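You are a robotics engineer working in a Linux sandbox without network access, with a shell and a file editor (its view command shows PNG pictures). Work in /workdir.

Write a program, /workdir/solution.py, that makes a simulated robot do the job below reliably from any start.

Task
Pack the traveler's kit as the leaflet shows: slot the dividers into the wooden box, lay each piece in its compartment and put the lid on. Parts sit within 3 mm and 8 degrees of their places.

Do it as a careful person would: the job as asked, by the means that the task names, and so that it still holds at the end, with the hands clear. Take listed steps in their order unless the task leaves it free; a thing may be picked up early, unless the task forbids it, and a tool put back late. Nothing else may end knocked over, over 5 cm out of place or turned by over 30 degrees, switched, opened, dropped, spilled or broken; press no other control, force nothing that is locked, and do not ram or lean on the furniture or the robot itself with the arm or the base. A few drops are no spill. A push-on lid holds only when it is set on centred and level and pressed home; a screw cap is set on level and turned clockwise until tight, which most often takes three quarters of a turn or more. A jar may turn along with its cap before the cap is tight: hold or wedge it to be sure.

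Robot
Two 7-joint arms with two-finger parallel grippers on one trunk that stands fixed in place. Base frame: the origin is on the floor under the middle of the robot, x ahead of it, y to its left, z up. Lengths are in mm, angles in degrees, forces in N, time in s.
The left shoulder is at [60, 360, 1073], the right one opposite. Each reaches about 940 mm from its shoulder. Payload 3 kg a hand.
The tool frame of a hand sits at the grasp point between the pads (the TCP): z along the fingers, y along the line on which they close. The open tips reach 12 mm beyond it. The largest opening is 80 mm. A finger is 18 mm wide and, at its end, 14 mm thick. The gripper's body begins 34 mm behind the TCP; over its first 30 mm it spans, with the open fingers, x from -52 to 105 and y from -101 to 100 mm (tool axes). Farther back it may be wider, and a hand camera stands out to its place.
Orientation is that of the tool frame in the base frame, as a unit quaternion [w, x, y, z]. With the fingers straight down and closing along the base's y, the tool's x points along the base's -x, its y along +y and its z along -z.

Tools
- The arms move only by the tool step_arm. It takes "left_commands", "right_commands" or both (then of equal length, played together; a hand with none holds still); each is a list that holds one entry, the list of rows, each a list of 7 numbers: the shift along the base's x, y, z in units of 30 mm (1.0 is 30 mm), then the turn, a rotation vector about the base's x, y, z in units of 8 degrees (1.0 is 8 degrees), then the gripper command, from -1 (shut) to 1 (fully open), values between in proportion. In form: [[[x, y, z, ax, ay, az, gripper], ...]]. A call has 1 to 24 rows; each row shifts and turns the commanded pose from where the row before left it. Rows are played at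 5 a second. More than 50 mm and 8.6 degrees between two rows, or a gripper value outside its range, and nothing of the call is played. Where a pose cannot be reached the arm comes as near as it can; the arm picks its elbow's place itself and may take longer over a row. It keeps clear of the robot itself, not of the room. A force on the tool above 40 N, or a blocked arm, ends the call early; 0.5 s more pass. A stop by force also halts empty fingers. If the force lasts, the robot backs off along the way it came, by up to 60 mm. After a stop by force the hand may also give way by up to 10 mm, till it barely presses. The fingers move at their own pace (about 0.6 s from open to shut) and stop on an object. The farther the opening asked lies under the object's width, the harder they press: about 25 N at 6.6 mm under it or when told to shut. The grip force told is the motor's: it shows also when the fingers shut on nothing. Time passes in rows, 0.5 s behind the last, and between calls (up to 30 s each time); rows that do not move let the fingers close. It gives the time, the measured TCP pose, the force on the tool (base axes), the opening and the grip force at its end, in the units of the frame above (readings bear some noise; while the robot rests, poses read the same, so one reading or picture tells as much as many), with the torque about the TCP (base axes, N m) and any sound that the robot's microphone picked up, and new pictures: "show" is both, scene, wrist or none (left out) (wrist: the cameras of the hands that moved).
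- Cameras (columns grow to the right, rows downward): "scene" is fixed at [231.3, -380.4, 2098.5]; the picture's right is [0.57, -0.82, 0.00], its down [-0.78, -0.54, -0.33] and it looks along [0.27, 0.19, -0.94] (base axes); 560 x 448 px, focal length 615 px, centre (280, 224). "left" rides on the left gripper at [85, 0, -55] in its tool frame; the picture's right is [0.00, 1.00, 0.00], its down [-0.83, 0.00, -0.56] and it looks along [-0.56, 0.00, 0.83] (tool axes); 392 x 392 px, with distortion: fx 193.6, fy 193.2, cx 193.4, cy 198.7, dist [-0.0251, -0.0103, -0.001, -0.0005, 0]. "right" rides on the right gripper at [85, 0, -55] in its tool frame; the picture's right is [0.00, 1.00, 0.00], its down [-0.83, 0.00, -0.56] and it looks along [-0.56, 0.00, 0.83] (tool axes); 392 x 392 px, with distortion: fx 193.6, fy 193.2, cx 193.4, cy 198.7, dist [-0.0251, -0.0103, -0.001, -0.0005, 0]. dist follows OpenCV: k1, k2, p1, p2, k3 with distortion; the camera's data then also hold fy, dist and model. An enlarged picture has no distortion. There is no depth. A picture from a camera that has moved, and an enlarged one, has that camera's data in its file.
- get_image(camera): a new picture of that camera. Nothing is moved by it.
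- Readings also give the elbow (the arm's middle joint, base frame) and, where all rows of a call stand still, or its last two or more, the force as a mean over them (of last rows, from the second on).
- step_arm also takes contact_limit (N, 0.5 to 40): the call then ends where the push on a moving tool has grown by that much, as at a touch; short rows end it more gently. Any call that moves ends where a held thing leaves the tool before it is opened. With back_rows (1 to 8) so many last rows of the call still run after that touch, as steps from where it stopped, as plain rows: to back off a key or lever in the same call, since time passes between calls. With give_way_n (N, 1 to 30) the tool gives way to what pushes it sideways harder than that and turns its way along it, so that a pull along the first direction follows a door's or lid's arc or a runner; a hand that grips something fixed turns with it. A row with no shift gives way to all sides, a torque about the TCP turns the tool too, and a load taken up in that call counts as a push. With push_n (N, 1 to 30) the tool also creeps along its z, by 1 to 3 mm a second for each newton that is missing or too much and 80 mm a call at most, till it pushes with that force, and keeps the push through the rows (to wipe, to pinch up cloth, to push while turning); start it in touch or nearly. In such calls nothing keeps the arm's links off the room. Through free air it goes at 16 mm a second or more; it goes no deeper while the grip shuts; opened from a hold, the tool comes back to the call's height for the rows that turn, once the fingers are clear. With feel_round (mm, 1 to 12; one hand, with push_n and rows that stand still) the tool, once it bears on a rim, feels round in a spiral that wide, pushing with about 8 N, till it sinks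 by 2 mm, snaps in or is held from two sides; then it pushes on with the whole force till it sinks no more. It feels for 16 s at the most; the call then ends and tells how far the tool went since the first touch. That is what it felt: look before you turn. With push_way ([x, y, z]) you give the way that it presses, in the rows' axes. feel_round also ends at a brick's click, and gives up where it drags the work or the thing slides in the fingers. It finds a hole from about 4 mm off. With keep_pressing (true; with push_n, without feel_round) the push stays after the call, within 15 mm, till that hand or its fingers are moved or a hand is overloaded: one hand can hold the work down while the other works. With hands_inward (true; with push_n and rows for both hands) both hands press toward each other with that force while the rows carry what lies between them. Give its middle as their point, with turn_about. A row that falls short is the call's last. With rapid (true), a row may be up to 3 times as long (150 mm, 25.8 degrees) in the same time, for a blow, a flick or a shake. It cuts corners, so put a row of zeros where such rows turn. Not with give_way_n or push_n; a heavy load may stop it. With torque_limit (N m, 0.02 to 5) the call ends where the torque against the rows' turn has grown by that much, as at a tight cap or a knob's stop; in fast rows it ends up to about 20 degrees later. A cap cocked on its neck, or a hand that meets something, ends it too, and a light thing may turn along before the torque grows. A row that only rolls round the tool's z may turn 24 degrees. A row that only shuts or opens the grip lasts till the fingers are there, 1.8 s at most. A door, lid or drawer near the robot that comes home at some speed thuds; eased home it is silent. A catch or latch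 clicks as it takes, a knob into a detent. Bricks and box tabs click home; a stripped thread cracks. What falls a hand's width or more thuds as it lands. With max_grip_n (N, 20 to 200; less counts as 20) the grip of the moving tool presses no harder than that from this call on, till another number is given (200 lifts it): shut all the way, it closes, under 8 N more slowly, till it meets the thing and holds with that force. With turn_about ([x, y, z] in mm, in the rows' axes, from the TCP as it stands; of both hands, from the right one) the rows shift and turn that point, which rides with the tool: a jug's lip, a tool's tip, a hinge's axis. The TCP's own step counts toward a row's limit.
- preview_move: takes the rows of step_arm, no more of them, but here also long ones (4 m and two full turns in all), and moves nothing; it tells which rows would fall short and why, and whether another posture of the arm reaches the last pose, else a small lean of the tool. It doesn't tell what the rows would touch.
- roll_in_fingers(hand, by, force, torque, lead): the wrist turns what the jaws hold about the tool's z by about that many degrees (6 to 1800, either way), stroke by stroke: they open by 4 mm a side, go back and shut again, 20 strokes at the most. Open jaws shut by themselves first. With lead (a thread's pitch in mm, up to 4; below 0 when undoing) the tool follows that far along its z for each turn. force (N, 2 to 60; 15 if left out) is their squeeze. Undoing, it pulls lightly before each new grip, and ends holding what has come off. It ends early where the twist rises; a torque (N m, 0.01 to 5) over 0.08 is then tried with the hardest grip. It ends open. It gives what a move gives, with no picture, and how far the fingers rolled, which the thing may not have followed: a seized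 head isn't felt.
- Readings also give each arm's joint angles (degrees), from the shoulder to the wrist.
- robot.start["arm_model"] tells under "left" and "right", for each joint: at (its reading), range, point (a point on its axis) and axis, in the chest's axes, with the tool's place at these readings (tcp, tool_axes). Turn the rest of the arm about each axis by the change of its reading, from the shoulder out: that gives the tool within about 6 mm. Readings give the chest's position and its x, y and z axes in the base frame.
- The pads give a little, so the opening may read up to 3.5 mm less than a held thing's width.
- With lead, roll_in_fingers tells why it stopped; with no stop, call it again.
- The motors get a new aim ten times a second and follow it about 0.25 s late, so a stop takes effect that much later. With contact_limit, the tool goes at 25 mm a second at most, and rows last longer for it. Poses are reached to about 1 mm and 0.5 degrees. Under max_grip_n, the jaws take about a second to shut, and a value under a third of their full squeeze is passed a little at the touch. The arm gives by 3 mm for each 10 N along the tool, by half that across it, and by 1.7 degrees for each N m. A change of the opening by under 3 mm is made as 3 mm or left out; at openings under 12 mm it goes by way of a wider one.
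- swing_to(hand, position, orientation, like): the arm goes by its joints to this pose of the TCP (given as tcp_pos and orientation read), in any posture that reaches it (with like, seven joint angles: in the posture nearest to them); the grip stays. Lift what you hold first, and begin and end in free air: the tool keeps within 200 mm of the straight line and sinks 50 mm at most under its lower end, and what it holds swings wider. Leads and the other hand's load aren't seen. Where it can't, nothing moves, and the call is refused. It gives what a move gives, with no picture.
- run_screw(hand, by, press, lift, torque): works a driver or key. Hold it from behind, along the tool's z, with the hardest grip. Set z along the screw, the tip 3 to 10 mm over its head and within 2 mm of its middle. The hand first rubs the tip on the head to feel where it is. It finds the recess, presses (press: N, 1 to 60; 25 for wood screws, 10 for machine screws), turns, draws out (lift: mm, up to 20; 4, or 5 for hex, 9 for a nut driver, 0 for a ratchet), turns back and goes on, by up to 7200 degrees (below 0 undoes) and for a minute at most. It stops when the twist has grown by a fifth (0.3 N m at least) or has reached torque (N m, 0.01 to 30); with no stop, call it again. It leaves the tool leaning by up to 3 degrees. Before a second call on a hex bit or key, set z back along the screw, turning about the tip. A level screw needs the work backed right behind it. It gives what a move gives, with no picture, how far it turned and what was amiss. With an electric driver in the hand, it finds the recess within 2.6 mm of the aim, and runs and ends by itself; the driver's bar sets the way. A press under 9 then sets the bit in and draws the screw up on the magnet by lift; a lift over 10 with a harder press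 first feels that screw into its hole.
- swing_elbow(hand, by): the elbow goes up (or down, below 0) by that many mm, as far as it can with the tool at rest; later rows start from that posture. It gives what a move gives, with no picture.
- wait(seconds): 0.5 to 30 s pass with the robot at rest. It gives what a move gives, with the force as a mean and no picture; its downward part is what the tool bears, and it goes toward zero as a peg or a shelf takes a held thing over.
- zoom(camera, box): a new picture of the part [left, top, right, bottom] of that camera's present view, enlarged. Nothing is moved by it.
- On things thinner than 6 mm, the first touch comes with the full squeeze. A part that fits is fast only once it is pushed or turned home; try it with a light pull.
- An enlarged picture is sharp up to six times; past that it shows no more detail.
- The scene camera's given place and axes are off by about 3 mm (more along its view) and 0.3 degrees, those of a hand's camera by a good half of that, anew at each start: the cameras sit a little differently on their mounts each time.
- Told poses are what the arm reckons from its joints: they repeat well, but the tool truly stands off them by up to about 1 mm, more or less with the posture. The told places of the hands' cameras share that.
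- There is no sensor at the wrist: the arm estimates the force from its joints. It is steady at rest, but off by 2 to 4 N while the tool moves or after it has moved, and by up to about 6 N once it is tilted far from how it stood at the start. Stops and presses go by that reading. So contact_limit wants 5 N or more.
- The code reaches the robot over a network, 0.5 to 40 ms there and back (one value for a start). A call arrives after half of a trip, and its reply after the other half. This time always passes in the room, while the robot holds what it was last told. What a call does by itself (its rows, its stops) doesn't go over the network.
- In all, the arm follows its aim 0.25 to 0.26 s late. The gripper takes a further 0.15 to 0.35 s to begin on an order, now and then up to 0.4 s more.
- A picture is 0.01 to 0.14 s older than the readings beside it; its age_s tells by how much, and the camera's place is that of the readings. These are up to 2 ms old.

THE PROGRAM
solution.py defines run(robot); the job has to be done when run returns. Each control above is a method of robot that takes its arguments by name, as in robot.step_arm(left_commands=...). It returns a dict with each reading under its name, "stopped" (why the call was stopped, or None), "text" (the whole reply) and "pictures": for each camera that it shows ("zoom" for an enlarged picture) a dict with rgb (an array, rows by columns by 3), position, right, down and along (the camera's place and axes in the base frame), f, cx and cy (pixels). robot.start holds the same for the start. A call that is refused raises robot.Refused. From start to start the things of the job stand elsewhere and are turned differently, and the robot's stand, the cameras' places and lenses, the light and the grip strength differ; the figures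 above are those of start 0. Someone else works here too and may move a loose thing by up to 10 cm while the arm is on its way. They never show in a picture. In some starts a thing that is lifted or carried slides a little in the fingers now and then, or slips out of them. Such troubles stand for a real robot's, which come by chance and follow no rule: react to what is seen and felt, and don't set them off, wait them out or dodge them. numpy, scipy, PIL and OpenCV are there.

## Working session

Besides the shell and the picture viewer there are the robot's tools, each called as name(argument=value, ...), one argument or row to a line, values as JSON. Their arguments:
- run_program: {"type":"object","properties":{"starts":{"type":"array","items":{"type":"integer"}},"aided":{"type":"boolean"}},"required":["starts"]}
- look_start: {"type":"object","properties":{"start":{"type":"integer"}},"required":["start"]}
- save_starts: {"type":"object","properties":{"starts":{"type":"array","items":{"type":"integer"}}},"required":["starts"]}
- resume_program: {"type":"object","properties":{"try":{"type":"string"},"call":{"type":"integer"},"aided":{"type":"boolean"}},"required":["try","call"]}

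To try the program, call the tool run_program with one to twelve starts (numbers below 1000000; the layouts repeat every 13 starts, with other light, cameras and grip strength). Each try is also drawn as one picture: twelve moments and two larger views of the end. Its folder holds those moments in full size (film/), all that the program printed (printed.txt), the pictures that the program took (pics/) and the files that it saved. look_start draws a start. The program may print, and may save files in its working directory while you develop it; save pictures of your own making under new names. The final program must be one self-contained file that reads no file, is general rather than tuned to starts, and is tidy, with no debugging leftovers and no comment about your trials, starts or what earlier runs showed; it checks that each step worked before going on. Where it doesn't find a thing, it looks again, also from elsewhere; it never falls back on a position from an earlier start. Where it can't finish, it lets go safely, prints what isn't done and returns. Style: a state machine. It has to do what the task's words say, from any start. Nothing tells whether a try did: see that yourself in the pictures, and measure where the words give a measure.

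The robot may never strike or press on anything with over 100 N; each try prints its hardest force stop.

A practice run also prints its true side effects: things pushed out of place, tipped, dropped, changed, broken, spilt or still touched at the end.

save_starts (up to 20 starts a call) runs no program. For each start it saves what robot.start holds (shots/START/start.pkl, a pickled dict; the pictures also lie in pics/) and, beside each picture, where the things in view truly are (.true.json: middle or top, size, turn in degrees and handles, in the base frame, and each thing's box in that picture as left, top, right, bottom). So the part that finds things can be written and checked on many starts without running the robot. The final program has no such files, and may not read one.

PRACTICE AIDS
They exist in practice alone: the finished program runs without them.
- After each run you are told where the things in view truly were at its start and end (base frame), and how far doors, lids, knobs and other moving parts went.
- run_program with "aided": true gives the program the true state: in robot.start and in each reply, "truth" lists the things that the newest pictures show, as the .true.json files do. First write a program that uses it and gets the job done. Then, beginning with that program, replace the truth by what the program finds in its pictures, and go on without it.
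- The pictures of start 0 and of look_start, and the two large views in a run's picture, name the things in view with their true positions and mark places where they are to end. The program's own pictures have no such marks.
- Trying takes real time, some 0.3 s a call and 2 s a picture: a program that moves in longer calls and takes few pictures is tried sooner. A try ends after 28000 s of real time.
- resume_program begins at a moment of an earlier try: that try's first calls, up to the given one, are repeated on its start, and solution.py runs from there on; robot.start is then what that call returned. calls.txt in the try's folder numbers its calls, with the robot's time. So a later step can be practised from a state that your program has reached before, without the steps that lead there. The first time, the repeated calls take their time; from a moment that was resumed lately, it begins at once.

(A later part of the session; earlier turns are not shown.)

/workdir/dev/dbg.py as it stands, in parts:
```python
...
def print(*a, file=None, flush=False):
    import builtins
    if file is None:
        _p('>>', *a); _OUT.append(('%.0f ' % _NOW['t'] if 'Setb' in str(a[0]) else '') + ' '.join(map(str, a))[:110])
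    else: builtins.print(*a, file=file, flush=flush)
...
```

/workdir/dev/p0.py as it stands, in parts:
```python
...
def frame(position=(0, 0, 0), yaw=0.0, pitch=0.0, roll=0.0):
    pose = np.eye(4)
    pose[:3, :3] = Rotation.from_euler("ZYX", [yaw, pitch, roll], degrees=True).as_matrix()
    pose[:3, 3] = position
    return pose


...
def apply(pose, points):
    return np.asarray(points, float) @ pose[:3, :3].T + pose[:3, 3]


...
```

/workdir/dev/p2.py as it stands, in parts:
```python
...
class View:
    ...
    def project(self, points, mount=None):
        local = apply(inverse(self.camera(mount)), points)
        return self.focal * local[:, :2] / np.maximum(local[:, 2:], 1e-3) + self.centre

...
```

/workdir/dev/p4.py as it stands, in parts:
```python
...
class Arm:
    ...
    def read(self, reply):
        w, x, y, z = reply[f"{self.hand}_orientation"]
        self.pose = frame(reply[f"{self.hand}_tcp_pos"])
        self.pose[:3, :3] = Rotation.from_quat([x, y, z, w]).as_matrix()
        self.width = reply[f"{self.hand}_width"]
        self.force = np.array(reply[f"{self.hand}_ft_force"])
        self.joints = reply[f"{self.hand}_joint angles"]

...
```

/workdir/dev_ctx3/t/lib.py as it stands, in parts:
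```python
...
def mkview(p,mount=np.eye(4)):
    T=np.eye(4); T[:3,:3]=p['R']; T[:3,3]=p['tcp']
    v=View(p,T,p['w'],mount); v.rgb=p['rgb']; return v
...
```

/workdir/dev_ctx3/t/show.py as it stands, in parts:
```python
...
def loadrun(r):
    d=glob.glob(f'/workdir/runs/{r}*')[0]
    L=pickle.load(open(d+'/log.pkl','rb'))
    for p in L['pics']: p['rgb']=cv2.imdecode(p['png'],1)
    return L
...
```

```bash
cd /workdir && sed -n 1,300p dev/p5.py
```

```text
# ---------------------------------------------------------------------------------- the job

PARK = {"left": (430, 430, 1050), "right": (480, -340, 1020)}
OUTLOOKS = [[(568, 37, 1085, 38), (673, -161, 1085, 18), (705, -382, 1085, -2)],
            [(560, 110, 1050, 25), (690, -40, 1050, 0), (720, -230, 1050, 10), (690, -380, 1050, -25)]]
SEARCH_ORDER = ["lid", "divider rest", "pink tickets", "stamp box", "teal tape", "red tape", "tree tin",
                "manila tags", "key rest", "bee tin"]
REST_SLOTS, REST_FLOOR, KEY_BED = (34, 0, -34), 4, 11
SEEN = 0.4
MOST_SETBACKS, MOST_ATTEMPTS = 25, 16


def upright(x, y, z, yaw):
    pose = frame((x, y, z), yaw)
    pose[:3, :3] = pose[:3, :3] @ FINGERS_DOWN
    return pose


def corners_of(name, pose):
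    outline = KINDS[name].outline()
    return apply(pose, np.vstack([at_height(outline, 0), at_height(outline, KINDS[name].size[2])]))


def seated(name, held):
    """A thing's pose in the tool frame once the pads have centred and squared it."""
    held = held.copy()
    if not KINDS[name].round and name != "lid":
        held = held @ frame(yaw=-wrap(np.degrees(np.arctan2(-held[1, 0], held[1, 1])), 90))
    held[1, 3] = 0
    return held


class Packer:
    """The job as a state machine: each state is a method that returns the next one."""

    def __init__(self, robot):
        self.left, self.right = Arm(robot, "left"), Arm(robot, "right")
        self.arms = {"left": self.left, "right": self.right}
        self.arm = self.left
        self.world = None
        self.todo, self.unchecked = list(PLACES), []
        self.arranged, self.box_goal, self.to_clear = False, None, []
        self.name = self.move = self.deliver = None  # the thing at hand, its move and the state that ends this
        self.held = self.first_sight = self.taken_at = None
        self.setbacks, self.attempts, self.corrections = 0, Counter(), Counter()

    # ---- moving and looking

    def travel(self, goal, step=40.0):
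        wall = self.world.borders["right"][1, 3] - WALL_GAP if self.world else -550.0
        self.arm.travel(goal, wall, step)

    def park(self):
        self.travel(upright(*PARK[self.arm.hand], 0))

    def use(self, hand):
        if self.arm is not self.arms[hand]:
            self.park()
            self.arm = self.arms[hand]

    def vantage(self, point, height, beyond=45.0):
        """An upright pose within reach and clear of the wall from which the camera sees the point from above."""
        shoulder, yaw = SHOULDERS[self.arm.hand], bearing(self.arm.hand, point)
        far = np.linalg.norm(point[:2] - shoulder[:2])
        radius = min(far + beyond, 770)
        x, y, _ = shoulder + radius * heading(yaw)
        y = max(y, self.world.borders["right"][1, 3] + 110)
        return upright(x, y, TABLE + max(height, 1.4 * (far - radius + 85) - 55), yaw)

    def screens(self, name):
        """The box and the dividers, which may hide part of that thing."""
        return [(pose, KINDS[other].blocks) for other, pose in self.world.poses.items()
                if other != name and (other == "box" or other in DIVIDERS)]

    def glance(self):
        """The camera's whole view, less what the hand holds."""
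        return self.masked(self.arm.look())

    def masked(self, view):
        if self.held is not None:
            view.screens.append((self.arm.pose @ self.held, KINDS[self.name].blocks))
        return view

    def packed(self):
        return [name for name in PLACES if name not in self.todo]

    def set_box(self, pose):
        self.world.poses["box"] = shifted(pose, (TABLE - pose[2, 3]) * UP)
        self.world.poses.update({name: self.world.place(name) for name in self.packed()})

    def check_box(self, views, shift=6.0, turn=3.0):
        """Measures the box anew; returns its pose as the camera sees it."""
        fittings = [name for name in self.packed() if name in DIVIDERS]
        pose, quality = fit(views, "box", self.world.poses["box"], shift, turn, 2, fittings=fittings)
        if quality < 0.55:
            raise Setback("the box is not where it was")
        self.set_box(pose)
        return pose

    def calibrate_on(self, name, pose):
        """Finds how the camera sits on its mount; returns the pictures and the thing's pose."""
        spot = self.vantage(pose[:3, 3], 150, beyond=0)
        views = []
        for turn in (-50, 40, 130):
            self.travel(upright(*spot[:2, 3], TABLE + 150, bearing(self.arm.hand, spot[:3, 3]) + turn))
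            views.append(self.arm.look(corners_of(name, pose), 0.05))
        rough = [fit([view], name, pose, 14, 4, 6)[0] for view in views]
        pose = frame((*np.median([p[:2, 3] for p in rough], axis=0), pose[2, 3]), yaw_of(rough[1]))
        pose, mount, quality = calibrate(views, name, pose)
        if quality < 0.6:
            raise Setback(f"the {self.arm.hand} camera could not be checked on the {name}")
        self.arm.mount[:], self.arm.calibrated = mount, True
        return views, pose

    def find_borders(self, views):
        wood, white = colour_map(views, "wood", TABLE), colour_map(views, "white", TABLE)
        return {"near": border(wood, grid(span(500, 640, 2), [-150]), 180, span(-250, 250, 10))[0],
                "right": border(wood, grid([720], span(-700, -440, 2)), -90, span(-130, 130, 5))[0],
                "far": border(white, grid(span(880, 1020, 2), span(-260, -60, 20)), 0, span(-170, 170, 5))[0]}

    def find_box(self, views, before):
        """The box's pose, the right way round; before is where it last stood, if that is known."""
        fittings = [name for name in self.packed() if name in DIVIDERS]
        box, _ = search(views, KINDS["box"], self.world.inset > 0)
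        box, quality = fit(views, "box", box, 14, 6, 4, fittings=fittings if before is None else ())
        if quality < SEEN:
            raise Setback("the box was not found")
        box = shifted(box, (TABLE - box[2, 3]) * UP)
        if before is not None:
            return box @ frame(yaw=180 * (abs(wrap(yaw_of(box) - yaw_of(before))) > 90))
        close, box = self.calibrate_on("box", box)
        return box @ frame(yaw=180 * (end_sign(close, "box", box) < 0))

    def find_dividers(self, views, rest, names):
        """Which of these dividers stand in which slot of their rest."""
        best = (0, {})
        for turned in (rest, rest @ frame(yaw=90)):
            fits = {(name, slot): fit(views, name, turned @ frame((0, slot, REST_FLOOR)), 7, 3)
                    for name in names for slot in REST_SLOTS}
            for slots in itertools.permutations(REST_SLOTS, len(names)):
                chosen = {name: fits[name, slot] for name, slot in zip(names, slots)}
                best = max(best, (sum(quality for _, quality in chosen.values()), chosen), key=lambda b: b[0])
        return {name: pose for name, (pose, quality) in best[1].items() if quality > 0.3}

    def find_things(self, views, wanted):
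        poses = self.world.poses
        allowed = np.uint8(self.world.inset > 0)
        paint(allowed, footprint("box", poses["box"], 8), 0)
        for name in SEARCH_ORDER:
            if name in wanted or "rest" in name:
                pose, match = search(views, KINDS[name], allowed > 0)
                if match > 0.35:
                    poses[name] = fit(views, name, pose, 6, 6 if KINDS[name].turn else 0)[0]
                    paint(allowed, footprint(name, poses[name], 10), 0)
        dividers = [name for name in DIVIDERS if name in wanted]
        if dividers and "divider rest" in poses:
            poses.update(self.find_dividers(views, poses["divider rest"], dividers))
        if "key" in wanted and "key rest" in poses:
            poses["key"] = shifted(poses["key rest"], KEY_BED * UP)

    def inspect(self, name):
        """Looks closely at a thing where it was last seen."""
        pose, small = self.world.poses[name], KINDS[name].size[0] < 100
        self.travel(self.vantage(pose[:3, 3], 140 if small else 170))
        view = self.arm.look(corners_of(name, pose), 0.3 if small else 0.1)
        pose, quality = identify([view], name, pose, 7, self.screens(name))
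        if quality < SEEN:
            raise Setback(f"the {name} is not where it was")
        self.world.poses[name] = pose

    def sight_held(self, guess, points=None):
        """The held thing's pose in the tool frame as the camera sees it, in a picture of all of it or of some points."""
        arm, name = self.arm, self.name
        view = arm.look(corners_of(name, arm.pose @ guess) if points is None else apply(arm.pose @ guess, points), 0.2)
        seen, quality = fit_held([view], name, arm.pose, guess)
        if quality < SEEN - 0.1:
            raise Setback(f"the {name} is not seen in the fingers")
        return seen

    def follow_piece(self):
        """Takes note if the held piece has slid. Its depth is seen with a steady error, so only a change counts."""
        slip = self.sight_held(self.first_sight) @ inverse(self.first_sight)
        if np.linalg.norm(slip[:3, 3]) > 1.5 or abs(rotation_vector(slip[:3, :3])[1]) > 3:
            self.held = seated(self.name, slip @ self.held)

    def follow_divider(self):
        """Measures where the held divider sits along its length, by the end that lies right under the camera."""
        length, _, height = KINDS[self.name].size
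        end = np.array([np.sign(self.held[0, 0]) * length / 2, 0, height])
        for window in (16, 6):
            seen = self.sight_held(self.held, end + grid([-window, window], [0], [0]))
            self.held = shifted(self.held, (apply(seen, end) - apply(self.held, end)) * [1, 0, 0])

    def measure_packed(self, name, place):
        """How a thing in the box lies relative to its place, or None if it is not there."""
        screens = self.screens(name)
        view = self.arm.look(corners_of(name, place), 0.25)
        if "tin" in name:
            pose, quality = identify([view], name, place, 6, screens)
        else:
            shift = (0, 6) if name in DIVIDERS else 6
            pose, quality = fit([view], name, place, shift, 0 if "tape" in name else 8, screens=screens)
        if name in PIECES and quality < 0.5:
            view = self.arm.look(corners_of(name, place), 0.6)
            nearby = paint(np.zeros(SHAPE, np.uint8), apply(place, at_height(oblong(36, 36), 0)), 1)
            guesses = [place, search([view], KINDS[name], nearby > 0, place[2, 3])[0]]
            tries = [(pose, quality), *(identify([view], name, guess, 12, screens) for guess in guesses)]
            pose, quality = max(tries, key=lambda found: found[1])
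        return inverse(place) @ pose if quality > SEEN - 0.1 else None

    def tool_for(self, place, height=0.0, turn=0.0):
        """The tool's pose with the held thing so high over its place, and turned."""
        return place @ frame((0, 0, height), turn) @ inverse(self.held)

    def place_of_held(self):
        """The held thing's place, the way round that was planned."""
        places = [self.world.place(self.name) @ frame(yaw=yaw) for yaw in own_turns(self.name)]
        return min(places, key=lambda place: abs(wrap(yaw_of(place) - yaw_of(self.move.leave @ self.held))))

    def let_go(self, opening):
        self.arm.grip(opening, 3)
        self.held = None

    def set_down(self):
        """Returns the held thing to where it was taken."""
        arm = self.arm
        for aside in (0, 1.2, -1.2):
            spot = self.taken_at @ frame((0, aside, 0))
            self.travel(shifted(spot, 20 * UP), 25)
            if arm.touch(spot, 8) < 4:
                break
        self.let_go(self.move.opening)

    def done_with(self, name):
        """Counts a thing as packed but not yet checked; before the lid goes on, all pieces are checked again."""
        self.todo.remove(name)
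        self.unchecked.insert(0, name)
        if self.todo == ["lid"]:
            self.unchecked += [other for other in PIECES[::-1] if other not in (name, "teal tape")]
        self.set_box(self.world.poses["box"])

    def not_done(self, name):
        self.unchecked = []
        self.todo = [other for other in PLACES if other in self.todo or other == name]

    # ---- states

    def begin(self):
        self.use("right")
        return self.survey

    def survey(self):
        """Finds the table's borders and all things that are not yet packed."""
        if self.held is None:
            self.use("right")
            self.arm.opening = 80
        wanted = [name for name in self.todo if self.held is None or name != self.name]
        before = self.world.poses.get("box") if self.world else None
        views = []
        for outlooks in OUTLOOKS:
            for outlook in outlooks:
                self.travel(upright(*outlook))
                views.append(self.masked(self.arm.zoom(78, 0, 230)))
            borders = self.world.borders if self.world else self.find_borders(views)
            self.world = World({} if before is None else {"box": before}, borders)
            before = self.find_box(views, before)
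            self.set_box(before)
            self.find_things(views, wanted)
            missing = [name for name in wanted if name not in self.world.poses]
            if not missing:
                break
        else:
            raise Setback(f"the {missing[0]} was not found")
        if "long divider" in wanted:
            self.inspect("long divider")
        self.arranged = False
        if self.held is None:
            return self.choose
        within_reach = np.isfinite(strain(self.arm.hand, self.tool_for(self.place_of_held())))
        return self.deliver if within_reach and self.attempts[self.name] % 4 else self.put_back

    def choose(self):
        """Picks the next step and the thing for it."""
        if self.unchecked:
            return self.verify
        if not self.todo:
            return self.finish
        if not self.arranged:
            self.arranged, self.box_goal, self.to_clear = True, None, []
            if not self.world.serves(self.todo):
                plan = self.world.box_goal(self.todo) or self.world.box_goal(self.todo[:1])
                self.box_goal, self.to_clear = plan or (None, [])
        if self.box_goal is not None and not self.to_clear:
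            return self.slide_box
        clearing = bool(self.to_clear)
        self.name = self.to_clear.pop(0) if clearing else self.todo[0]
        self.attempts[self.name] += 1
        if self.attempts[self.name] > MOST_ATTEMPTS:
```

```bash
cd /workdir && sed -n 301,600p dev/p5.py
```

```text
            return self.finish
        if self.name != "lid":
            self.inspect(self.name)
        return self.plan_clearing if clearing else self.plan_packing

    def plan_packing(self):
        """Finds a way to take the thing straight to its place."""
        name = self.name
        self.move = self.world.packing(name)
        if not self.move:
            return self.plan_clearing
        self.use(self.move.hand)
        if not self.arm.calibrated:
            self.world.poses[name] = self.calibrate_on(name, self.world.poses[name])[1]
            return self.plan_packing
        self.deliver = self.fit_lid if name == "lid" else self.level if name in DIVIDERS else self.lay
        return self.fetch

    def plan_clearing(self):
        """Finds a way to get a piece to a better spot, or names another that has to go first."""
        name, world = self.name, self.world
        if name in PIECES and not inside(world.poses["box"], world.poses[name]):
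            self.move, self.deliver = world.staging(name, self.box_goal), self.stage
            if self.move:
                return self.fetch
            self.move = world.pulling(name)
            if self.move:
                self.arranged = self.box_goal is None
                return self.drag
        blocker = world.blocker(name)
        if not blocker:
            raise Setback(f"no way to the {name} was found")
        self.to_clear[:0] = [blocker, name] if self.box_goal is not None else [blocker]
        return self.choose

    def slide_box(self):
        """Pulls the box by a wall to where all its places can be reached."""
        self.use("right")
        arm = self.arm
        self.travel(self.vantage(self.world.poses["box"][:3, 3], 170, 0))
        self.check_box([self.glance()])
        move = self.world.sliding(self.box_goal)
        if not move:
            raise Setback("no way to the box was found")
        arm.opening = move.opening
        self.travel(aloft(move.take))
        self.check_box([self.glance()], 8)
        if arm.touch(move.take, 8) > 2.5 or not 3 < arm.grip(0) < 8:
            raise Setback("the fingers did not get the box's wall")
        arm.move(move.leave, 6, 1.5)
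        arm.grip(move.opening)
        self.set_box(self.box_goal)
        self.box_goal = None
        self.travel(self.vantage(self.world.poses["box"][:3, 3], 170, 0))
        self.check_box([self.glance()], 15, 8)
        return self.choose

    def hover(self):
        """Goes over the thing at hand and sees once more that it is there; returns its pose and the tool's for it."""
        arm, name, move = self.arm, self.name, self.move
        pose = self.world.poses[name]
        arm.opening = max(move.opening, 40)
        self.travel(aloft(shifted(move.take, 35 * UP)))
        view = arm.look(corners_of(name, pose), 0.25)
        shift, turn = (0, 5) if name in DIVIDERS else 5, 4 if KINDS[name].turn else 0
        seen, quality = fit([view], name, pose, shift, turn, screens=self.screens(name))
        if quality < SEEN:
            raise Setback(f"the {name} is not where it was")
        arm.opening = move.opening
        take = seen @ inverse(pose) @ move.take
        arm.move(shifted(take, 18 * UP), 20)
        return seen, take

    def fetch(self):
        """Grasps the thing at hand and lifts it."""
        arm, name = self.arm, self.name
        seen, take = self.hover()
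        if arm.touch(take, 10) > 2.5:
            raise Setback(f"the fingers met something on their way down to the {name}")
        if arm.grip(0) < 1:
            raise Setback(f"the fingers found no {name}")
        held = seated(name, inverse(arm.pose) @ seen)
        if self.deliver == self.lay:
            self.first_sight = self.sight_held(held)
        self.held, self.taken_at = held, arm.pose
        del self.world.poses[name]
        arm.rise(15, 5)
        return self.deliver

    def drag(self):
        """Presses the fingertips on a piece and draws it along."""
        arm, name, move = self.arm, self.name, self.move
        pose = self.world.poses[name]
        arm.opening = move.opening
        self.travel(shifted(move.take, 12 * UP))
        if abs(arm.touch(shifted(move.take, -6 * UP), 5, 3) - 6) > 4.5:
            raise Setback(f"the fingertips did not meet the {name}")
        arm.press(move.leave @ inverse(move.take) @ shifted(move.take, (arm.aim[2, 3] - move.take[2, 3]) * UP), 8)
        arm.rise(12, 6)
        self.world.poses[name] = move.leave @ inverse(move.take) @ pose
        return self.choose

    def stage(self):
        """Sets the held piece down where it can be taken better."""
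        arm, leave = self.arm, self.move.leave
        self.travel(shifted(leave, 15 * UP), 25)
        arm.touch(shifted(leave, 0.5 * UP), 6)
        pose = arm.pose @ self.held
        self.world.poses[self.name] = frame((*pose[:2, 3], TABLE), yaw_of(pose))
        self.let_go(self.move.opening)
        return self.choose

    def level(self):
        """Stands the held divider on a wall of the box: that squares it in the fingers and tells how low it hangs."""
        place, box = self.place_of_held(), self.world.poses["box"]
        spots = grid([0], [-70.5, 70.5], [RIM]) if self.name == "long divider" else grid([-115.5, 115.5], [0], [RIM])
        wall = min((shifted(place, spot - place[:3, 3]) for spot in apply(box, spots)),
                   key=lambda wall: strain("right", self.tool_for(wall)) + reach_to(wall) / 1000)
        self.travel(self.tool_for(wall, 28), 25)
        hang = self.arm.touch(self.tool_for(wall, -12), 12) - 12
        if not -8 < hang < 10:
            raise Setback(f"the {self.name} did not meet the box's wall")
        self.held = self.held @ frame((0, 0, -hang))
        return self.slot

    def slot(self):
        """Brings the held divider in askew, straightens it under the rim and lowers it into its slots."""
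        arm, name = self.arm, self.name
        skew = (20 if name == "long divider" else 26) * np.sign(wrist_of(arm.hand, self.move.leave)[1])
        self.travel(self.tool_for(self.place_of_held(), 62, skew) @ frame((-22, 0, 0)), 25)
        self.follow_divider()
        self.check_box([self.glance()])
        place = self.place_of_held()
        arm.move(self.tool_for(place, 46, skew), 10, 4)
        if arm.touch(self.tool_for(place, 28, skew), 6) > 2:
            raise Setback(f"the {name} did not go in under the rim")
        turning = [self.tool_for(place, 28, skew * share) for share in np.linspace(1, 0, 13) ** 1.5]
        arm.follow(turning)
        self.check_box([self.glance()])
        for aside in (0, 1.2, -1.2):
            place = self.place_of_held() @ frame((0, aside, 0))
            arm.move(self.tool_for(place, 26))
            if arm.touch(self.tool_for(place, -5), 9, 3) - 5 < 3:
                break
            arm.move(self.tool_for(place, 28), 5)
            try:
                self.check_box([self.glance()])
            except Setback:  # it is stuck in its slots, and the box has come up with it
                arm.touch(self.tool_for(place, -8), 20, 3)
                break
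        else:
            arm.follow(turning[::-1])
            raise Setback(f"the {name} did not go into its slots")
        self.let_go(16)
        self.done_with(name)
        return self.choose

    def lay(self):
        """Lowers the held piece into its compartment as far as the fingers fit, and lets it go."""
        arm, name = self.arm, self.name
        self.travel(aloft(self.tool_for(self.place_of_held())), 25)
        self.follow_piece()
        self.check_box([self.glance()])
        pose, place = arm.pose @ self.held, self.place_of_held()
        middle = apply(pose, (0, 0, KINDS[name].size[2] / 2))
        turn = wrap(yaw_of(place) - yaw_of(pose))
        release = frame(place[:3, 3], turn) @ frame(-middle) @ arm.pose
        release[:3, :3] = upright(0, 0, 0, yaw_of(release) + 180)[:3, :3]
        release[2, 3] = place[2, 3] + KINDS[name].size[2] - HOLDS[name][0] + TIP + HOLDS[name][1]
        arm.move(shifted(release, (TABLE + RIM + TIP + 16 - release[2, 3]) * UP), 10)
        arm.touch(release, 6)
        self.let_go(KINDS[name].size[1] + 1.5 if name != "key" else 14)
        self.done_with(name)
        arm.rise(25, 10)
        return self.choose

    def verify(self):
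        """Measures how a packed thing lies, and has it set right if it is off."""
        name = self.name = self.unchecked[0]
        self.travel(aloft(self.arm.aim))
        self.arm.opening = 80
        self.travel(self.vantage(self.world.place(name)[:3, 3], 140 if name in PIECES else 170))
        off = self.measure_packed(name, self.check_box([self.glance()]) @ PLACES[name])
        if off is None:
            self.not_done(name)
            raise Setback(f"the {name} is not in its compartment")
        if name in DIVIDERS:
            error = (abs(off[1, 3]) + abs(off[1, 0]) * KINDS[name].size[0] / 2) / 4
        else:
            error = max(np.linalg.norm(off[:2, 3]) / 3, abs(yaw_of(off)) / 8 * ("tape" not in name))
        if error < (0.65 if name in PIECES and self.corrections[name] < 3 else 1):
            self.unchecked.pop(0)
            return self.choose
        self.corrections[name] += 1
        if self.corrections[name] > MOST_ATTEMPTS / 2:
            return self.finish
        place = self.world.place(name)
        self.world.poses[name] = place @ off
        if name in DIVIDERS or name in LIES_ON:
            self.not_done(name)
            return self.choose
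        self.move = self.world.dragging(name, [place @ frame(yaw=yaw_of(off) * ("tape" in name))])
        if not self.move:
            raise Setback(f"the {name} can't be reached in its compartment")
        return self.drag

    def fit_lid(self):
        """Lowers the lid onto the box till it is felt to be home."""
        arm = self.arm
        back = unit((SHOULDERS[arm.hand] - self.world.place("lid")[:3, 3]) * [1, 1, 0])
        for _ in range(3):
            self.travel(shifted(self.tool_for(self.place_of_held(), 35), 110 * back), 20)
            self.held = self.sight_held(self.held)
            self.check_box([self.glance()])
            place = self.place_of_held()
            arm.move(self.tool_for(place, 16), 15)
            arm.move(self.tool_for(place, 11), 15)
            if arm.touch(self.tool_for(place, -4), 9, 3) - 4 < 2:
                self.world.poses["lid"] = place
                self.let_go(self.move.opening)
                return self.verify_lid
            arm.move(self.tool_for(place, 20), 5)
        raise Setback("the lid did not go home")

    def verify_lid(self):
        """Sees whether the lid lies level on the box; if not, it is taken up again."""
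        arm, place = self.arm, self.world.poses["lid"]
        arm.rise(30, 10)
        arm.opening = 80
        self.travel(self.vantage(place[:3, 3], 190, 0))
        pose, quality = fit([arm.look(corners_of("lid", place), 0.1)], "lid", place, 6, 3, 7, 3)
        off = inverse(place) @ pose
        if quality < SEEN:
            raise Setback("the lid is not on the box")
        self.world.poses["lid"] = pose
        if off[2, 3] < 3 and lean_of(off) < 1.5:
            self.todo.remove("lid")
        return self.choose

    def put_back(self):
        self.set_down()
        return self.survey

    def recover(self):
        """Gets clear after a setback, and finds out whether the fingers still hold their thing."""
        arm, name = self.arm, self.name
        self.setbacks += 1
        if self.setbacks > MOST_SETBACKS:
            return self.finish if self.setbacks < MOST_SETBACKS + 3 else None
        if self.held is not None and arm.grip(0, 3) < 1:
            fell_at = apply(inverse(self.world.place(name)) @ arm.pose, self.held[:3, 3])
            self.held = None
            if name != "lid" and np.linalg.norm(fell_at[:2]) < 25:
                self.done_with(name)
                return self.choose
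        if self.held is None:
            arm.grip(max(arm.width + 8, arm.opening) if arm.opening < 1 else arm.opening)
        arm.move(aloft(arm.aim), 10)
        if self.held is None:
            return self.survey
        self.attempts[name] += 1
        return self.survey if name in DIVIDERS else self.put_back

    def finish(self):
        """Frees the hand and takes it out of the way."""
        if self.held is not None:
            self.set_down()
        self.park()
        return None


def run(robot):
    packer = Packer(robot)
    state = packer.begin
    while state:
        try:
            state = state()
        except (Setback, robot.Refused) as setback:
            print(f"Setback: {setback}.")
            state = packer.recover
    if packer.todo or packer.unchecked:
        print("Not done:", ", ".join(packer.unchecked + packer.todo))
```

```bash
cd /workdir && cat dev/t/lib.py dev/t/dims2.py dev/t/dims3.py dev/t/ev.py dev/t/show.py dev/t/ed.py dev/t/lg.sh
```

```text
import sys,pickle,glob,time; sys.path.insert(0,'/workdir/dev')
exec(''.join(open(f).read() for f in sorted(glob.glob('/workdir/dev/p[0-9].py'))))
from layouts import truth
from mont import mont
def mkview(p,mount=np.eye(4)):
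    T=np.eye(4); T[:3,:3]=p['R']; T[:3,3]=p['tcp']
    v=View(p,T,p['w'],mount); v.rgb=p['rgb']; return v
def draw(v,pose,edges,screens=(),sc=2,im=None,col=(0,255,0)):
    if im is None: im=cv2.resize(v.rgb,None,fx=sc,fy=sc,interpolation=cv2.INTER_CUBIC)
    P=apply(pose,edges[:,:3]); k=facing(edges,apply(inverse(pose),v.camera()[:3,3]))
    k&=v.shows(P,screens)
    for u in v.project(P[k]): cv2.circle(im,tuple(np.rint(((u+.5)*sc-.5)*16).astype(int).tolist()),16,col,-1,cv2.LINE_AA,4)
    return im

TN={'box':'keepsake box','lid':'keepsake box lid','divider rest':'divider rest','key rest':'key rest','long divider':'long divider','bee tin':'bee seal tin','tree tin':'tree seal tin','teal tape':'teal washi tape','stamp box':'postage stamp box','pink tickets':'pink ticket bundle','manila tags':'manila tag bundle','red tape':'red washi tape','key':'little brass key'}
def alltruth(s):
    T={}
    for k in (s%13,s%13+13):
        if k<20: T.update(truth(k))
    o=glob.glob(f'/workdir/runs/008_start{s%13}/out.pkl')
    if o:
        for p in pickle.load(open(o[0],'rb'))['survey']:
            for t in p['truth']:
                if 'short' not in t['name'] and 'size' in t: T.setdefault(t['name'],t)
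    return T
def tpose(t): return frame([*t['centre'][:2],t['foot_top_z'][0]],t['yaw'])
exec(open('/workdir/dev/t/refit.py').read().split("\nif __name__")[0])
def cases(runs,pat,kinds=('ident','fit'),single=True):
    out=[]
    for r in runs:
        L=loadrun(r)
        for f in L['fits']:
            if pat in f['name'] and f['kind'] in kinds and len(f['views'])==1:
                e=terr(L,f,f['out'])
                if e is not None and np.abs(e[:2]).max()<3: out.append(([mkview(L['pics'][v],f['mount']) for v in f['views']],f))
    return out
def descend(make,p0,C,steps=(0.4,0.2,0.1),turn=0,name=None):
    p=np.array(p0,float)
    def sc(p):
        t=0
        for vs,f in C:
            K=KINDS[f['name']]; old=K.edges; K.edges=make(*p)
            t+=fit(vs,f['name'],f['out'],1.0,turn,0.7,screens=f['k'].get('screens',()) if f['kind']=='fit' else f['a'][1])[1]; K.edges=old
        return t/len(C)
    best=sc(p); print('start',round(best,3),len(C))
    for st in steps:
        for i in range(len(p)):
            for sg in (1,-1):
                while True:
                    q=p.copy(); q[i]+=sg*st; s=sc(q)
                    if s>best+0.002: best,p=s,q
                    else: break
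        print(st,p.round(2),round(best,3),flush=True)
    return p
if __name__=='__main__':
    C=cases(sys.argv[1:],'tape')
    descend(lambda do,di,h,b: np.vstack([rim(disc(do),h,1.2),rim(disc(do),b,2.4,face=-1),rim(disc(di),h,1.2,side=-1),rim(disc(di),b,2.4,side=-1,face=-1)]),[35,24.6,15,0],C)
exec(open('/workdir/dev/t/dims2.py').read().split("\nif __name__")[0])
R=['016_start4','015_start2','014','016_start3']
def cs(pat,n=14):
    C=[c for c in cases(R,pat) if c[1]['q']>0.4]
    C=[c for c in C if 'tin' not in pat or abs(terr(loadrun_c[id(c[0])],c[1],c[1]['out'])[3])<5] if 0 else C
    return C[::max(len(C)//n,1)]
w=sys.argv[1]
if w=='a':
    seal=heading(np.arange(0,360,6))[:,:2]
    descend(lambda d,h,db,b,ds,hs: np.vstack([rim(disc(d),h,1.5),rim(disc(db),b,3,face=-1),rim(seal*(SEAL[::6,None]+ds),hs,0.8)]),[40,13,40,0,0,13.7],cs('tin'),turn=3)
    descend(lambda do,di,h,b: np.vstack([rim(disc(do),h,1.2),rim(disc(do),b,2.4,face=-1),rim(disc(di),h,1.2,side=-1)]),[35.2,25,15,0],cs('tape'))
else:
    descend(lambda l,w,h,a,b,x,hs: np.vstack([prism(oblong(l,w),h,1.5),*[rim(oblong(a,b,s*x),hs,2) for s in (-1,1)]]),[46,33,16,19.3,25.4,10.7,16],cs('stamp',8),turn=2)
    descend(lambda l,w,h: prism(oblong(l,w),h,1.5),[64,32,16],cs('pink',8),turn=2)
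    descend(lambda l,w,h: prism(oblong(l,w),h,1.5),[70,35,15],cs('manila',8),turn=2)
# ev.py RUNPREFIX : first and last measured offsets, and the true ones (aided runs)
exec(open('/workdir/dev/t/refit.py').read().split("\nif __name__")[0])
import re
for d in sorted(glob.glob(f'/workdir/runs/{sys.argv[1]}*')):
    L=pickle.load(open(d+'/log.pkl','rb')); txt=open(d+'/log.txt').read()
    out=[]
    boxes=[f for f in L['fits'] if f['name']=='box' and f['q']>.55]
    for n in PIECES:
        offs=re.findall(r'([\d.]+)\s+off '+n+r' \[\s*(\S+)\s+(\S+)\s+\S+\s*\] (\S+)',txt)
        if not offs: continue
        s=n[:4]+' '+'>'.join('%.1f,%.1f'%(float(o[1]),float(o[2])) for o in ([offs[0],offs[-1]] if len(offs)>1 else offs))
        t1=float(offs[-1][0]); P=[p for p in L['pics'] if abs(p['t']-t1)<.06 and p['truth']]
        if P:
            T={t['name']:t for p in P for t in p['truth'] if 'size' in t}
            b=[f for f in boxes if abs(L['pics'][f['views'][0]]['t']-t1)<.06]
            if TN[n] in T and 'keepsake box' in T and b:
                B=frame((*T['keepsake box']['centre'][:2],740),yaw_of(b[-1]['out']))
                o=apply(inverse(B@PLACES[n]),T[TN[n]]['centre'])
                s+=' T%.1f,%.1f'%(o[0],o[1])+('' if 'tape' in n else '/%d'%wrap(T[TN[n]]['yaw']-yaw_of(B)))
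        out.append(s)
    print(d[-10:],' | '.join(out))
# usage: show.py RUN fitids(f12) / picids(p3) ... [-s size] [-c cols]
exec(open('/workdir/dev/t/lib.py').read())
def loadrun(r):
    d=glob.glob(f'/workdir/runs/{r}*')[0]
    L=pickle.load(open(d+'/log.pkl','rb'))
    for p in L['pics']: p['rgb']=cv2.imdecode(p['png'],1)
    return L
if __name__=='__main__':
    a=sys.argv[2:]; size=448; cols=3
    if '-s' in a: i=a.index('-s'); size=int(a[i+1]); del a[i:i+2]
    if '-c' in a: i=a.index('-c'); cols=int(a[i+1]); del a[i:i+2]
    L=loadrun(sys.argv[1]); ims=[];lab=[]
    for x in a:
        if x[0]=='p': ims.append(L['pics'][int(x[1:])]['rgb']); lab.append(x)
        else:
            im={}
            for y in x[1:].split('+'):
                f=L['fits'][int(y)]
                for vi in f['views']:
                    v=mkview(L['pics'][vi],f['mount'])
                    im[vi]=draw(v,f['out'],KINDS[f['name']].edges,[(f['out'],WALLS)] if f['name']=='box' else [],im=im.get(vi))
            for vi in im: ims.append(im[vi]); lab.append(f'{x} p{vi}')
    ims=[(255*(i/255.)**0.7) for i in ims]
    mont(ims,cols,'a.png',lab,size)
def sub(f,a,b):
    f='/workdir/dev/'+f; s=open(f).read(); assert s.count(a)==1,(f,s.count(a),a); open(f,'w').write(s.replace(a,b))
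def cut(f,a,b,new):
    f='/workdir/dev/'+f; s=open(f).read(); i=s.index(a); j=s.index(b,i) if b else len(s); open(f,'w').write(s[:i]+new+s[j:])
#!/bin/bash
# lg.sh RUN t0 t1 [q] : log lines within the times
f=$(ls -d /workdir/runs/$1* | head -1)/log.txt
awk -v a=$2 -v b=$3 '$1+0>=a && $1+0<=b' $f | sed -e 's/step_ //; s/ \+/ /g; s/\[ /[/g; s/{.contact_limit.: \([0-9]*\)}/cl\1/; s/stopped in row/STOP/' | if [ "$4" = q ]; then sed 's/ F \[[^]]*\]//'; elif [ "$4" = v ]; then grep -v '#'; else sed 's/ q \[[^]]*\]//'; fi | cut -c1-${W:-150}
```

```bash
cd /workdir && cat dev/t/refit.py; grep -h " key v" runs/018*/log.txt runs/016_start4/log.txt runs/015_start[24]/log.txt | cut -c1-150 | head -50
```

```text
exec(open('/workdir/dev/t/show.py').read().split("\nif __name__")[0])
TN['first short divider']=TN['second short divider']='short divider'
def terr(L,f,pose):
    name=f['name']; c=apply(pose,(0,0,KINDS[name].size[2]/2))
    T=[t for t in (L['pics'][f['views'][-1]]['truth'] or []) if t['name']==TN.get(name) and 'size' in t]
    if not T: return None
    t=min(T,key=lambda t:np.linalg.norm(c-t['centre'])); return np.r_[c-t['centre'],wrap(yaw_of(pose)-t['yaw'],180)]
def refit(L,i):
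    f=L['fits'][i]; vs=[mkview(L['pics'][v],f['mount']) for v in f['views']]
    return (fit if f['kind']=='fit' else identify)(vs,f['name'],f['init'],*f['a'],**f['k'])
if __name__=='__main__':
    L=loadrun(sys.argv[1]); print({p['rgb'].shape for p in L['pics']})
    for i,f in enumerate(L['fits']):
        if len(sys.argv)>2 and str(i) not in sys.argv[2:]: continue
        o,q=refit(L,i); a,b=terr(L,f,f['out']),terr(L,f,o)
        print(i,f['name'][:12],'q %.2f->%.2f'%(f['q'],q),'' if a is None else (a.round(1).tolist(),b.round(1).tolist()))
 549.2   ident97 key v[89] q0.65 [ 670.2 -239.2  749. ] -73.0/0.0 moved [-1.4 -1.1 -2. ] 179.8 err [-0.8  0.8 -1.5] -0.0 tilt 0
 570.2   ident102 key v[93] q0.66 [ 670.  -239.4  749.6] -72.9/0.0 moved [-1.3 -0.7 -1.4] 179.9 err [-1.   0.6 -0.9] 0.1 tilt 0
 575.8   fit103 key v[94] q0.66 [ 669.4 -239.9  749.6] -73.1/0.0 moved [ 0.3 -0.7  0. ] -0.1 err [-1.6  0.1 -0.9] -0.1 tilt 0
 596.6   ident104 key v[95] q0.67 [ 720.5 -389.3  738.3] -85.5/0.0 moved [-1.5  0.5 -1.7] 0.4 err [-1.5  1.7 -1.2] -0.5 tilt 0
 605.5   fit105 key v[96] q0.60 [ 719.6 -388.2  738.3] -86.0/0.0 moved [-1.1 -0.8  0. ] -0.4 err [-2.4  2.8 -1.2] -1.0 tilt 0
 609.6   held106 key v[97] q0.80 [ 718.6 -386.8  739.5] -86.2/1.6 moved [-1.5 -0.2  1.1] -0.2 err [-2.4  4.1 -0. ] -0.2 tilt 0
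 615.8   held107 key v[98] q0.60 [ 761.3 -247.6  817. ] -57.2/6.3 moved [0.3 0.2 2.8] -0.3 err [-3.6  2.2  2.5] -1.2 tilt 0
 630.1   fit110 key v[101] q0.59 [ 761.5 -247.2  760.1] -56.1/0.0 moved [-0.8  0.4  0. ] 0.9 err [-2.5  1.8  0.6] -0.1 tilt 0
 619.3   ident104 key v[93] q0.42 [586.2 -82.1 749.2] -78.5/0.0 moved [-1.6 -1.5 -1.8] 179.3 err [-0.8 -0.1 -1.3] -0.5 tilt 0
 625.9   fit105 key v[94] q0.63 [586.1 -84.2 749.2] -78.0/0.0 moved [ 2.  -0.5  0. ] 0.5 err [-0.9 -2.2 -1.3] -0.0 tilt 0
 630.3   held106 key v[95] q0.60 [586.3 -88.  747.5] -78.0/1.0 moved [ 3.8 -0.6 -1.7] 0.1 err [-0.7 -5.  -3. ] -0.0 tilt 0
 642.2   held107 key v[96] q0.52 [765.8 -43.2 817.3] 97.7/1.0 moved [-1.2  1.   2.1] -0.1 err [-0.2  3.7 -1.2] -0.3 tilt 0
 655.8   fit110 key v[99] q0.41 [766.1 -46.6 760. ] 98.0/0.0 moved [-0.7  0.6  0. ] 0.5 err [ 1.1 -1.6  0.5] 0.0 tilt 0
 655.8   ident111 key v[100] q0.51 [766.5 -45.8 758.8] 96.9/0.0 moved [ 0.   0.1 -1.2] -0.7 err [ 1.5 -0.8 -0.7] -1.1 tilt 0
 655.8   ident112 key v[100] q0.39 [746.8 -48.2 760.1] 99.4/0.0 moved [-10.6  -5.9   0.1] -178.1 err [-18.2  -3.2   0.6] 1.4 tilt 0
 552.9   ident98 key v[101] q0.56 [ 609.  -236.8  749.5] -111.4/0.0 moved [-0.7 -0.5 -1.5] -179.9 err [-0.   0.2 -1. ] 0.6 tilt 0
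 556.3   fit99 key v[102] q0.77 [ 608.7 -235.   749.5] -111.7/0.0 moved [-1.6 -0.9  0. ] -0.3 err [-0.3  2.  -1. ] 0.3 tilt 0
 560.6   held100 key v[103] q0.70 [ 608.9 -234.1  749.8] -111.7/1.6 moved [-0.9 -0.1  0.2] 0.2 err [-0.1  2.8 -0.7] 0.3 tilt 0
 564.8   held101 key v[104] q0.62 [ 705.8 -293.5  817.2] -90.5/2.9 moved [-0.7  0.3 -0.6] 0.1 err [-1.2  3.3 -2.3] -0.5 tilt 0
 577.9   fit104 key v[107] q0.50 [ 708.  -295.   759.8] -90.9/0.0 moved [-0.2  1.8  0. ] -0.5 err [1.  2.  0.3] -0.9 tilt 0
 515.0   ident93 key v[88] q0.55 [ 587.5 -153.   749.6] -97.9/0.0 moved [-1.4 -0.5 -1.4] 179.8 err [ 0.5  0.  -0.9] 0.1 tilt 0
 518.5   fit94 key v[89] q0.75 [ 586.8 -151.   749.6] -98.1/0.0 moved [-1.8 -1.   0. ] -0.1 err [-0.2  2.  -0.9] -0.1 tilt 0
 527.3   held95 key v[90] q0.50 [ 712.4 -206.9  816. ] -89.2/2.9 moved [-1.6 -0.1 -0.6] 0.0 err [-0.6  3.  -2.5] 0.8 tilt 0
 539.3   fit98 key v[93] q0.54 [ 713.6 -210.8  757.5] -90.5/0.0 moved [ 1.8  1.4 -2.4] -1.6 err [ 0.6  1.2 -2. ] -0.5 tilt 0
```

```bash
cd /workdir && python3 dev/t/show.py 018_start1 p89 p94 p95 p96 p98 p101 -s 448 -c 3
```

```text
(no output)
```

View /workdir/view/a.png

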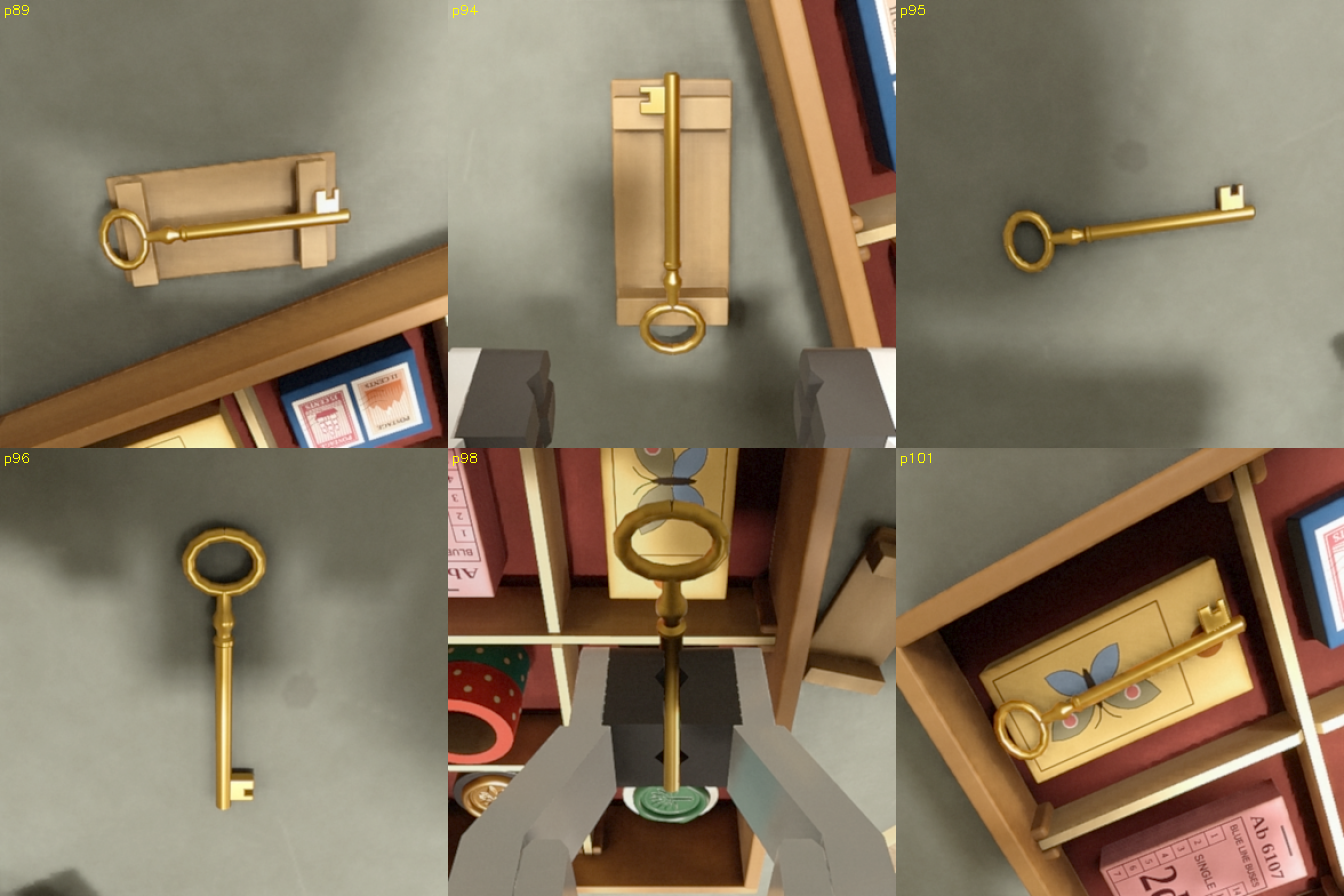

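```bash
cd /workdir && cat > dev/t/key.py <<'EOF'
exec(open('/workdir/dev/t/dims2.py').read().split("\nif __name__")[0])
def keycases(runs):
    C=[]
    for r in runs:
        L=loadrun(r); seen=set()
        for f in L['fits']:
            if f['name']!='key' or f['kind']=='held' or f['views'][0] in seen: continue
            seen.add(f['views'][0]); p=L['pics'][f['views'][0]]
            T=[t for t in (p['truth'] or []) if t['name']=='little brass key']
            if not T: continue
            t=T[0]; C.append((mkview(p,f['mount']),t,f,r))
    return C
if __name__=='__main__':
    C=keycases(['018_start1','018_start9','016_start4','015_start2','014'])
    ims=[]
    for v,t,f,r in C:
        print(r,{k:t[k] for k in t if k in('centre','size','yaw','tilt','foot_top_z')})
        pose=frame((*t['centre'][:2],t['foot_top_z'][0]),t['yaw'])
        X,Y=np.meshgrid(np.arange(-44,44,0.1),np.arange(13,-13,-0.1))
        P=apply(pose,np.stack([X,Y,0*X+2.3],-1).reshape(-1,3))
        u=v.project(P).reshape(*X.shape,2).astype(np.float32)
        im=cv2.remap(v.rgb,u,None,cv2.INTER_CUBIC); im=(255*(im/255.)**0.7).astype(np.uint8)
        for x in range(-40,41,10): cv2.line(im,(440+x*10,0),(440+x*10,259),(0,255,255),1)
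        for y in (-10,0,10): cv2.line(im,(0,130-y*10),(879,130-y*10),(0,255,255),1)
        ims.append(im)
    ims=ims[:14]
    while len(ims)%2: ims.append(ims[0]*0)
    big=np.vstack([np.hstack(ims[i:i+2]) for i in range(0,len(ims),2)])
    cv2.imwrite('/workdir/view/a.png',cv2.resize(big[...,::-1],None,fx=.8,fy=.8,interpolation=cv2.INTER_AREA))
EOF
python3 dev/t/key.py
```

```text
018_start1 {'centre': [671.0, -240.0, 753.0], 'size': [78.0, 20.0, 6.0], 'yaw': -73.0, 'tilt': 0, 'foot_top_z': [751.0, 756.0]}
018_start1 {'centre': [671.0, -240.0, 753.0], 'size': [78.0, 20.0, 6.0], 'yaw': -73.0, 'tilt': 0, 'foot_top_z': [751.0, 756.0]}
018_start1 {'centre': [671.0, -240.0, 753.0], 'size': [78.0, 20.0, 6.0], 'yaw': -73.0, 'tilt': 0, 'foot_top_z': [751.0, 756.0]}
018_start1 {'centre': [722.0, -391.0, 742.0], 'size': [78.0, 20.0, 6.0], 'yaw': -85.0, 'tilt': 0, 'foot_top_z': [740.0, 745.0]}
018_start1 {'centre': [722.0, -391.0, 742.0], 'size': [78.0, 20.0, 6.0], 'yaw': -85.0, 'tilt': 0, 'foot_top_z': [740.0, 745.0]}
018_start1 {'centre': [764.0, -249.0, 762.0], 'size': [78.0, 20.0, 6.0], 'yaw': -56.0, 'tilt': 0, 'foot_top_z': [759.0, 765.0]}
018_start9 {'centre': [587.0, -82.0, 753.0], 'size': [78.0, 20.0, 6.0], 'yaw': -78.0, 'tilt': 0, 'foot_top_z': [751.0, 756.0]}
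018_start9 {'centre': [587.0, -82.0, 753.0], 'size': [78.0, 20.0, 6.0], 'yaw': -78.0, 'tilt': 0, 'foot_top_z': [751.0, 756.0]}
018_start9 {'centre': [765.0, -45.0, 762.0], 'size': [78.0, 20.0, 6.0], 'yaw': 98.0, 'tilt': 0, 'foot_top_z': [760.0, 765.0]}
018_start9 {'centre': [765.0, -45.0, 762.0], 'size': [78.0, 20.0, 6.0], 'yaw': 98.0, 'tilt': 0, 'foot_top_z': [760.0, 765.0]}
016_start4 {'centre': [609.0, -237.0, 753.0], 'size': [78.0, 20.0, 6.0], 'yaw': -112.0, 'tilt': 0, 'foot_top_z': [751.0, 756.0]}
016_start4 {'centre': [609.0, -237.0, 753.0], 'size': [78.0, 20.0, 6.0], 'yaw': -112.0, 'tilt': 0, 'foot_top_z': [751.0, 756.0]}
016_start4 {'centre': [707.0, -297.0, 762.0], 'size': [78.0, 20.0, 6.0], 'yaw': -90.0, 'tilt': 0, 'foot_top_z': [760.0, 765.0]}
015_start2 {'centre': [587.0, -153.0, 753.0], 'size': [78.0, 20.0, 6.0], 'yaw': -98.0, 'tilt': 0, 'foot_top_z': [751.0, 756.0]}
015_start2 {'centre': [587.0, -153.0, 753.0], 'size': [78.0, 20.0, 6.0], 'yaw': -98.0, 'tilt': 0, 'foot_top_z': [751.0, 756.0]}
015_start2 {'centre': [713.0, -212.0, 762.0], 'size': [78.0, 20.0, 6.0], 'yaw': -90.0, 'tilt': 0, 'foot_top_z': [760.0, 765.0]}
```

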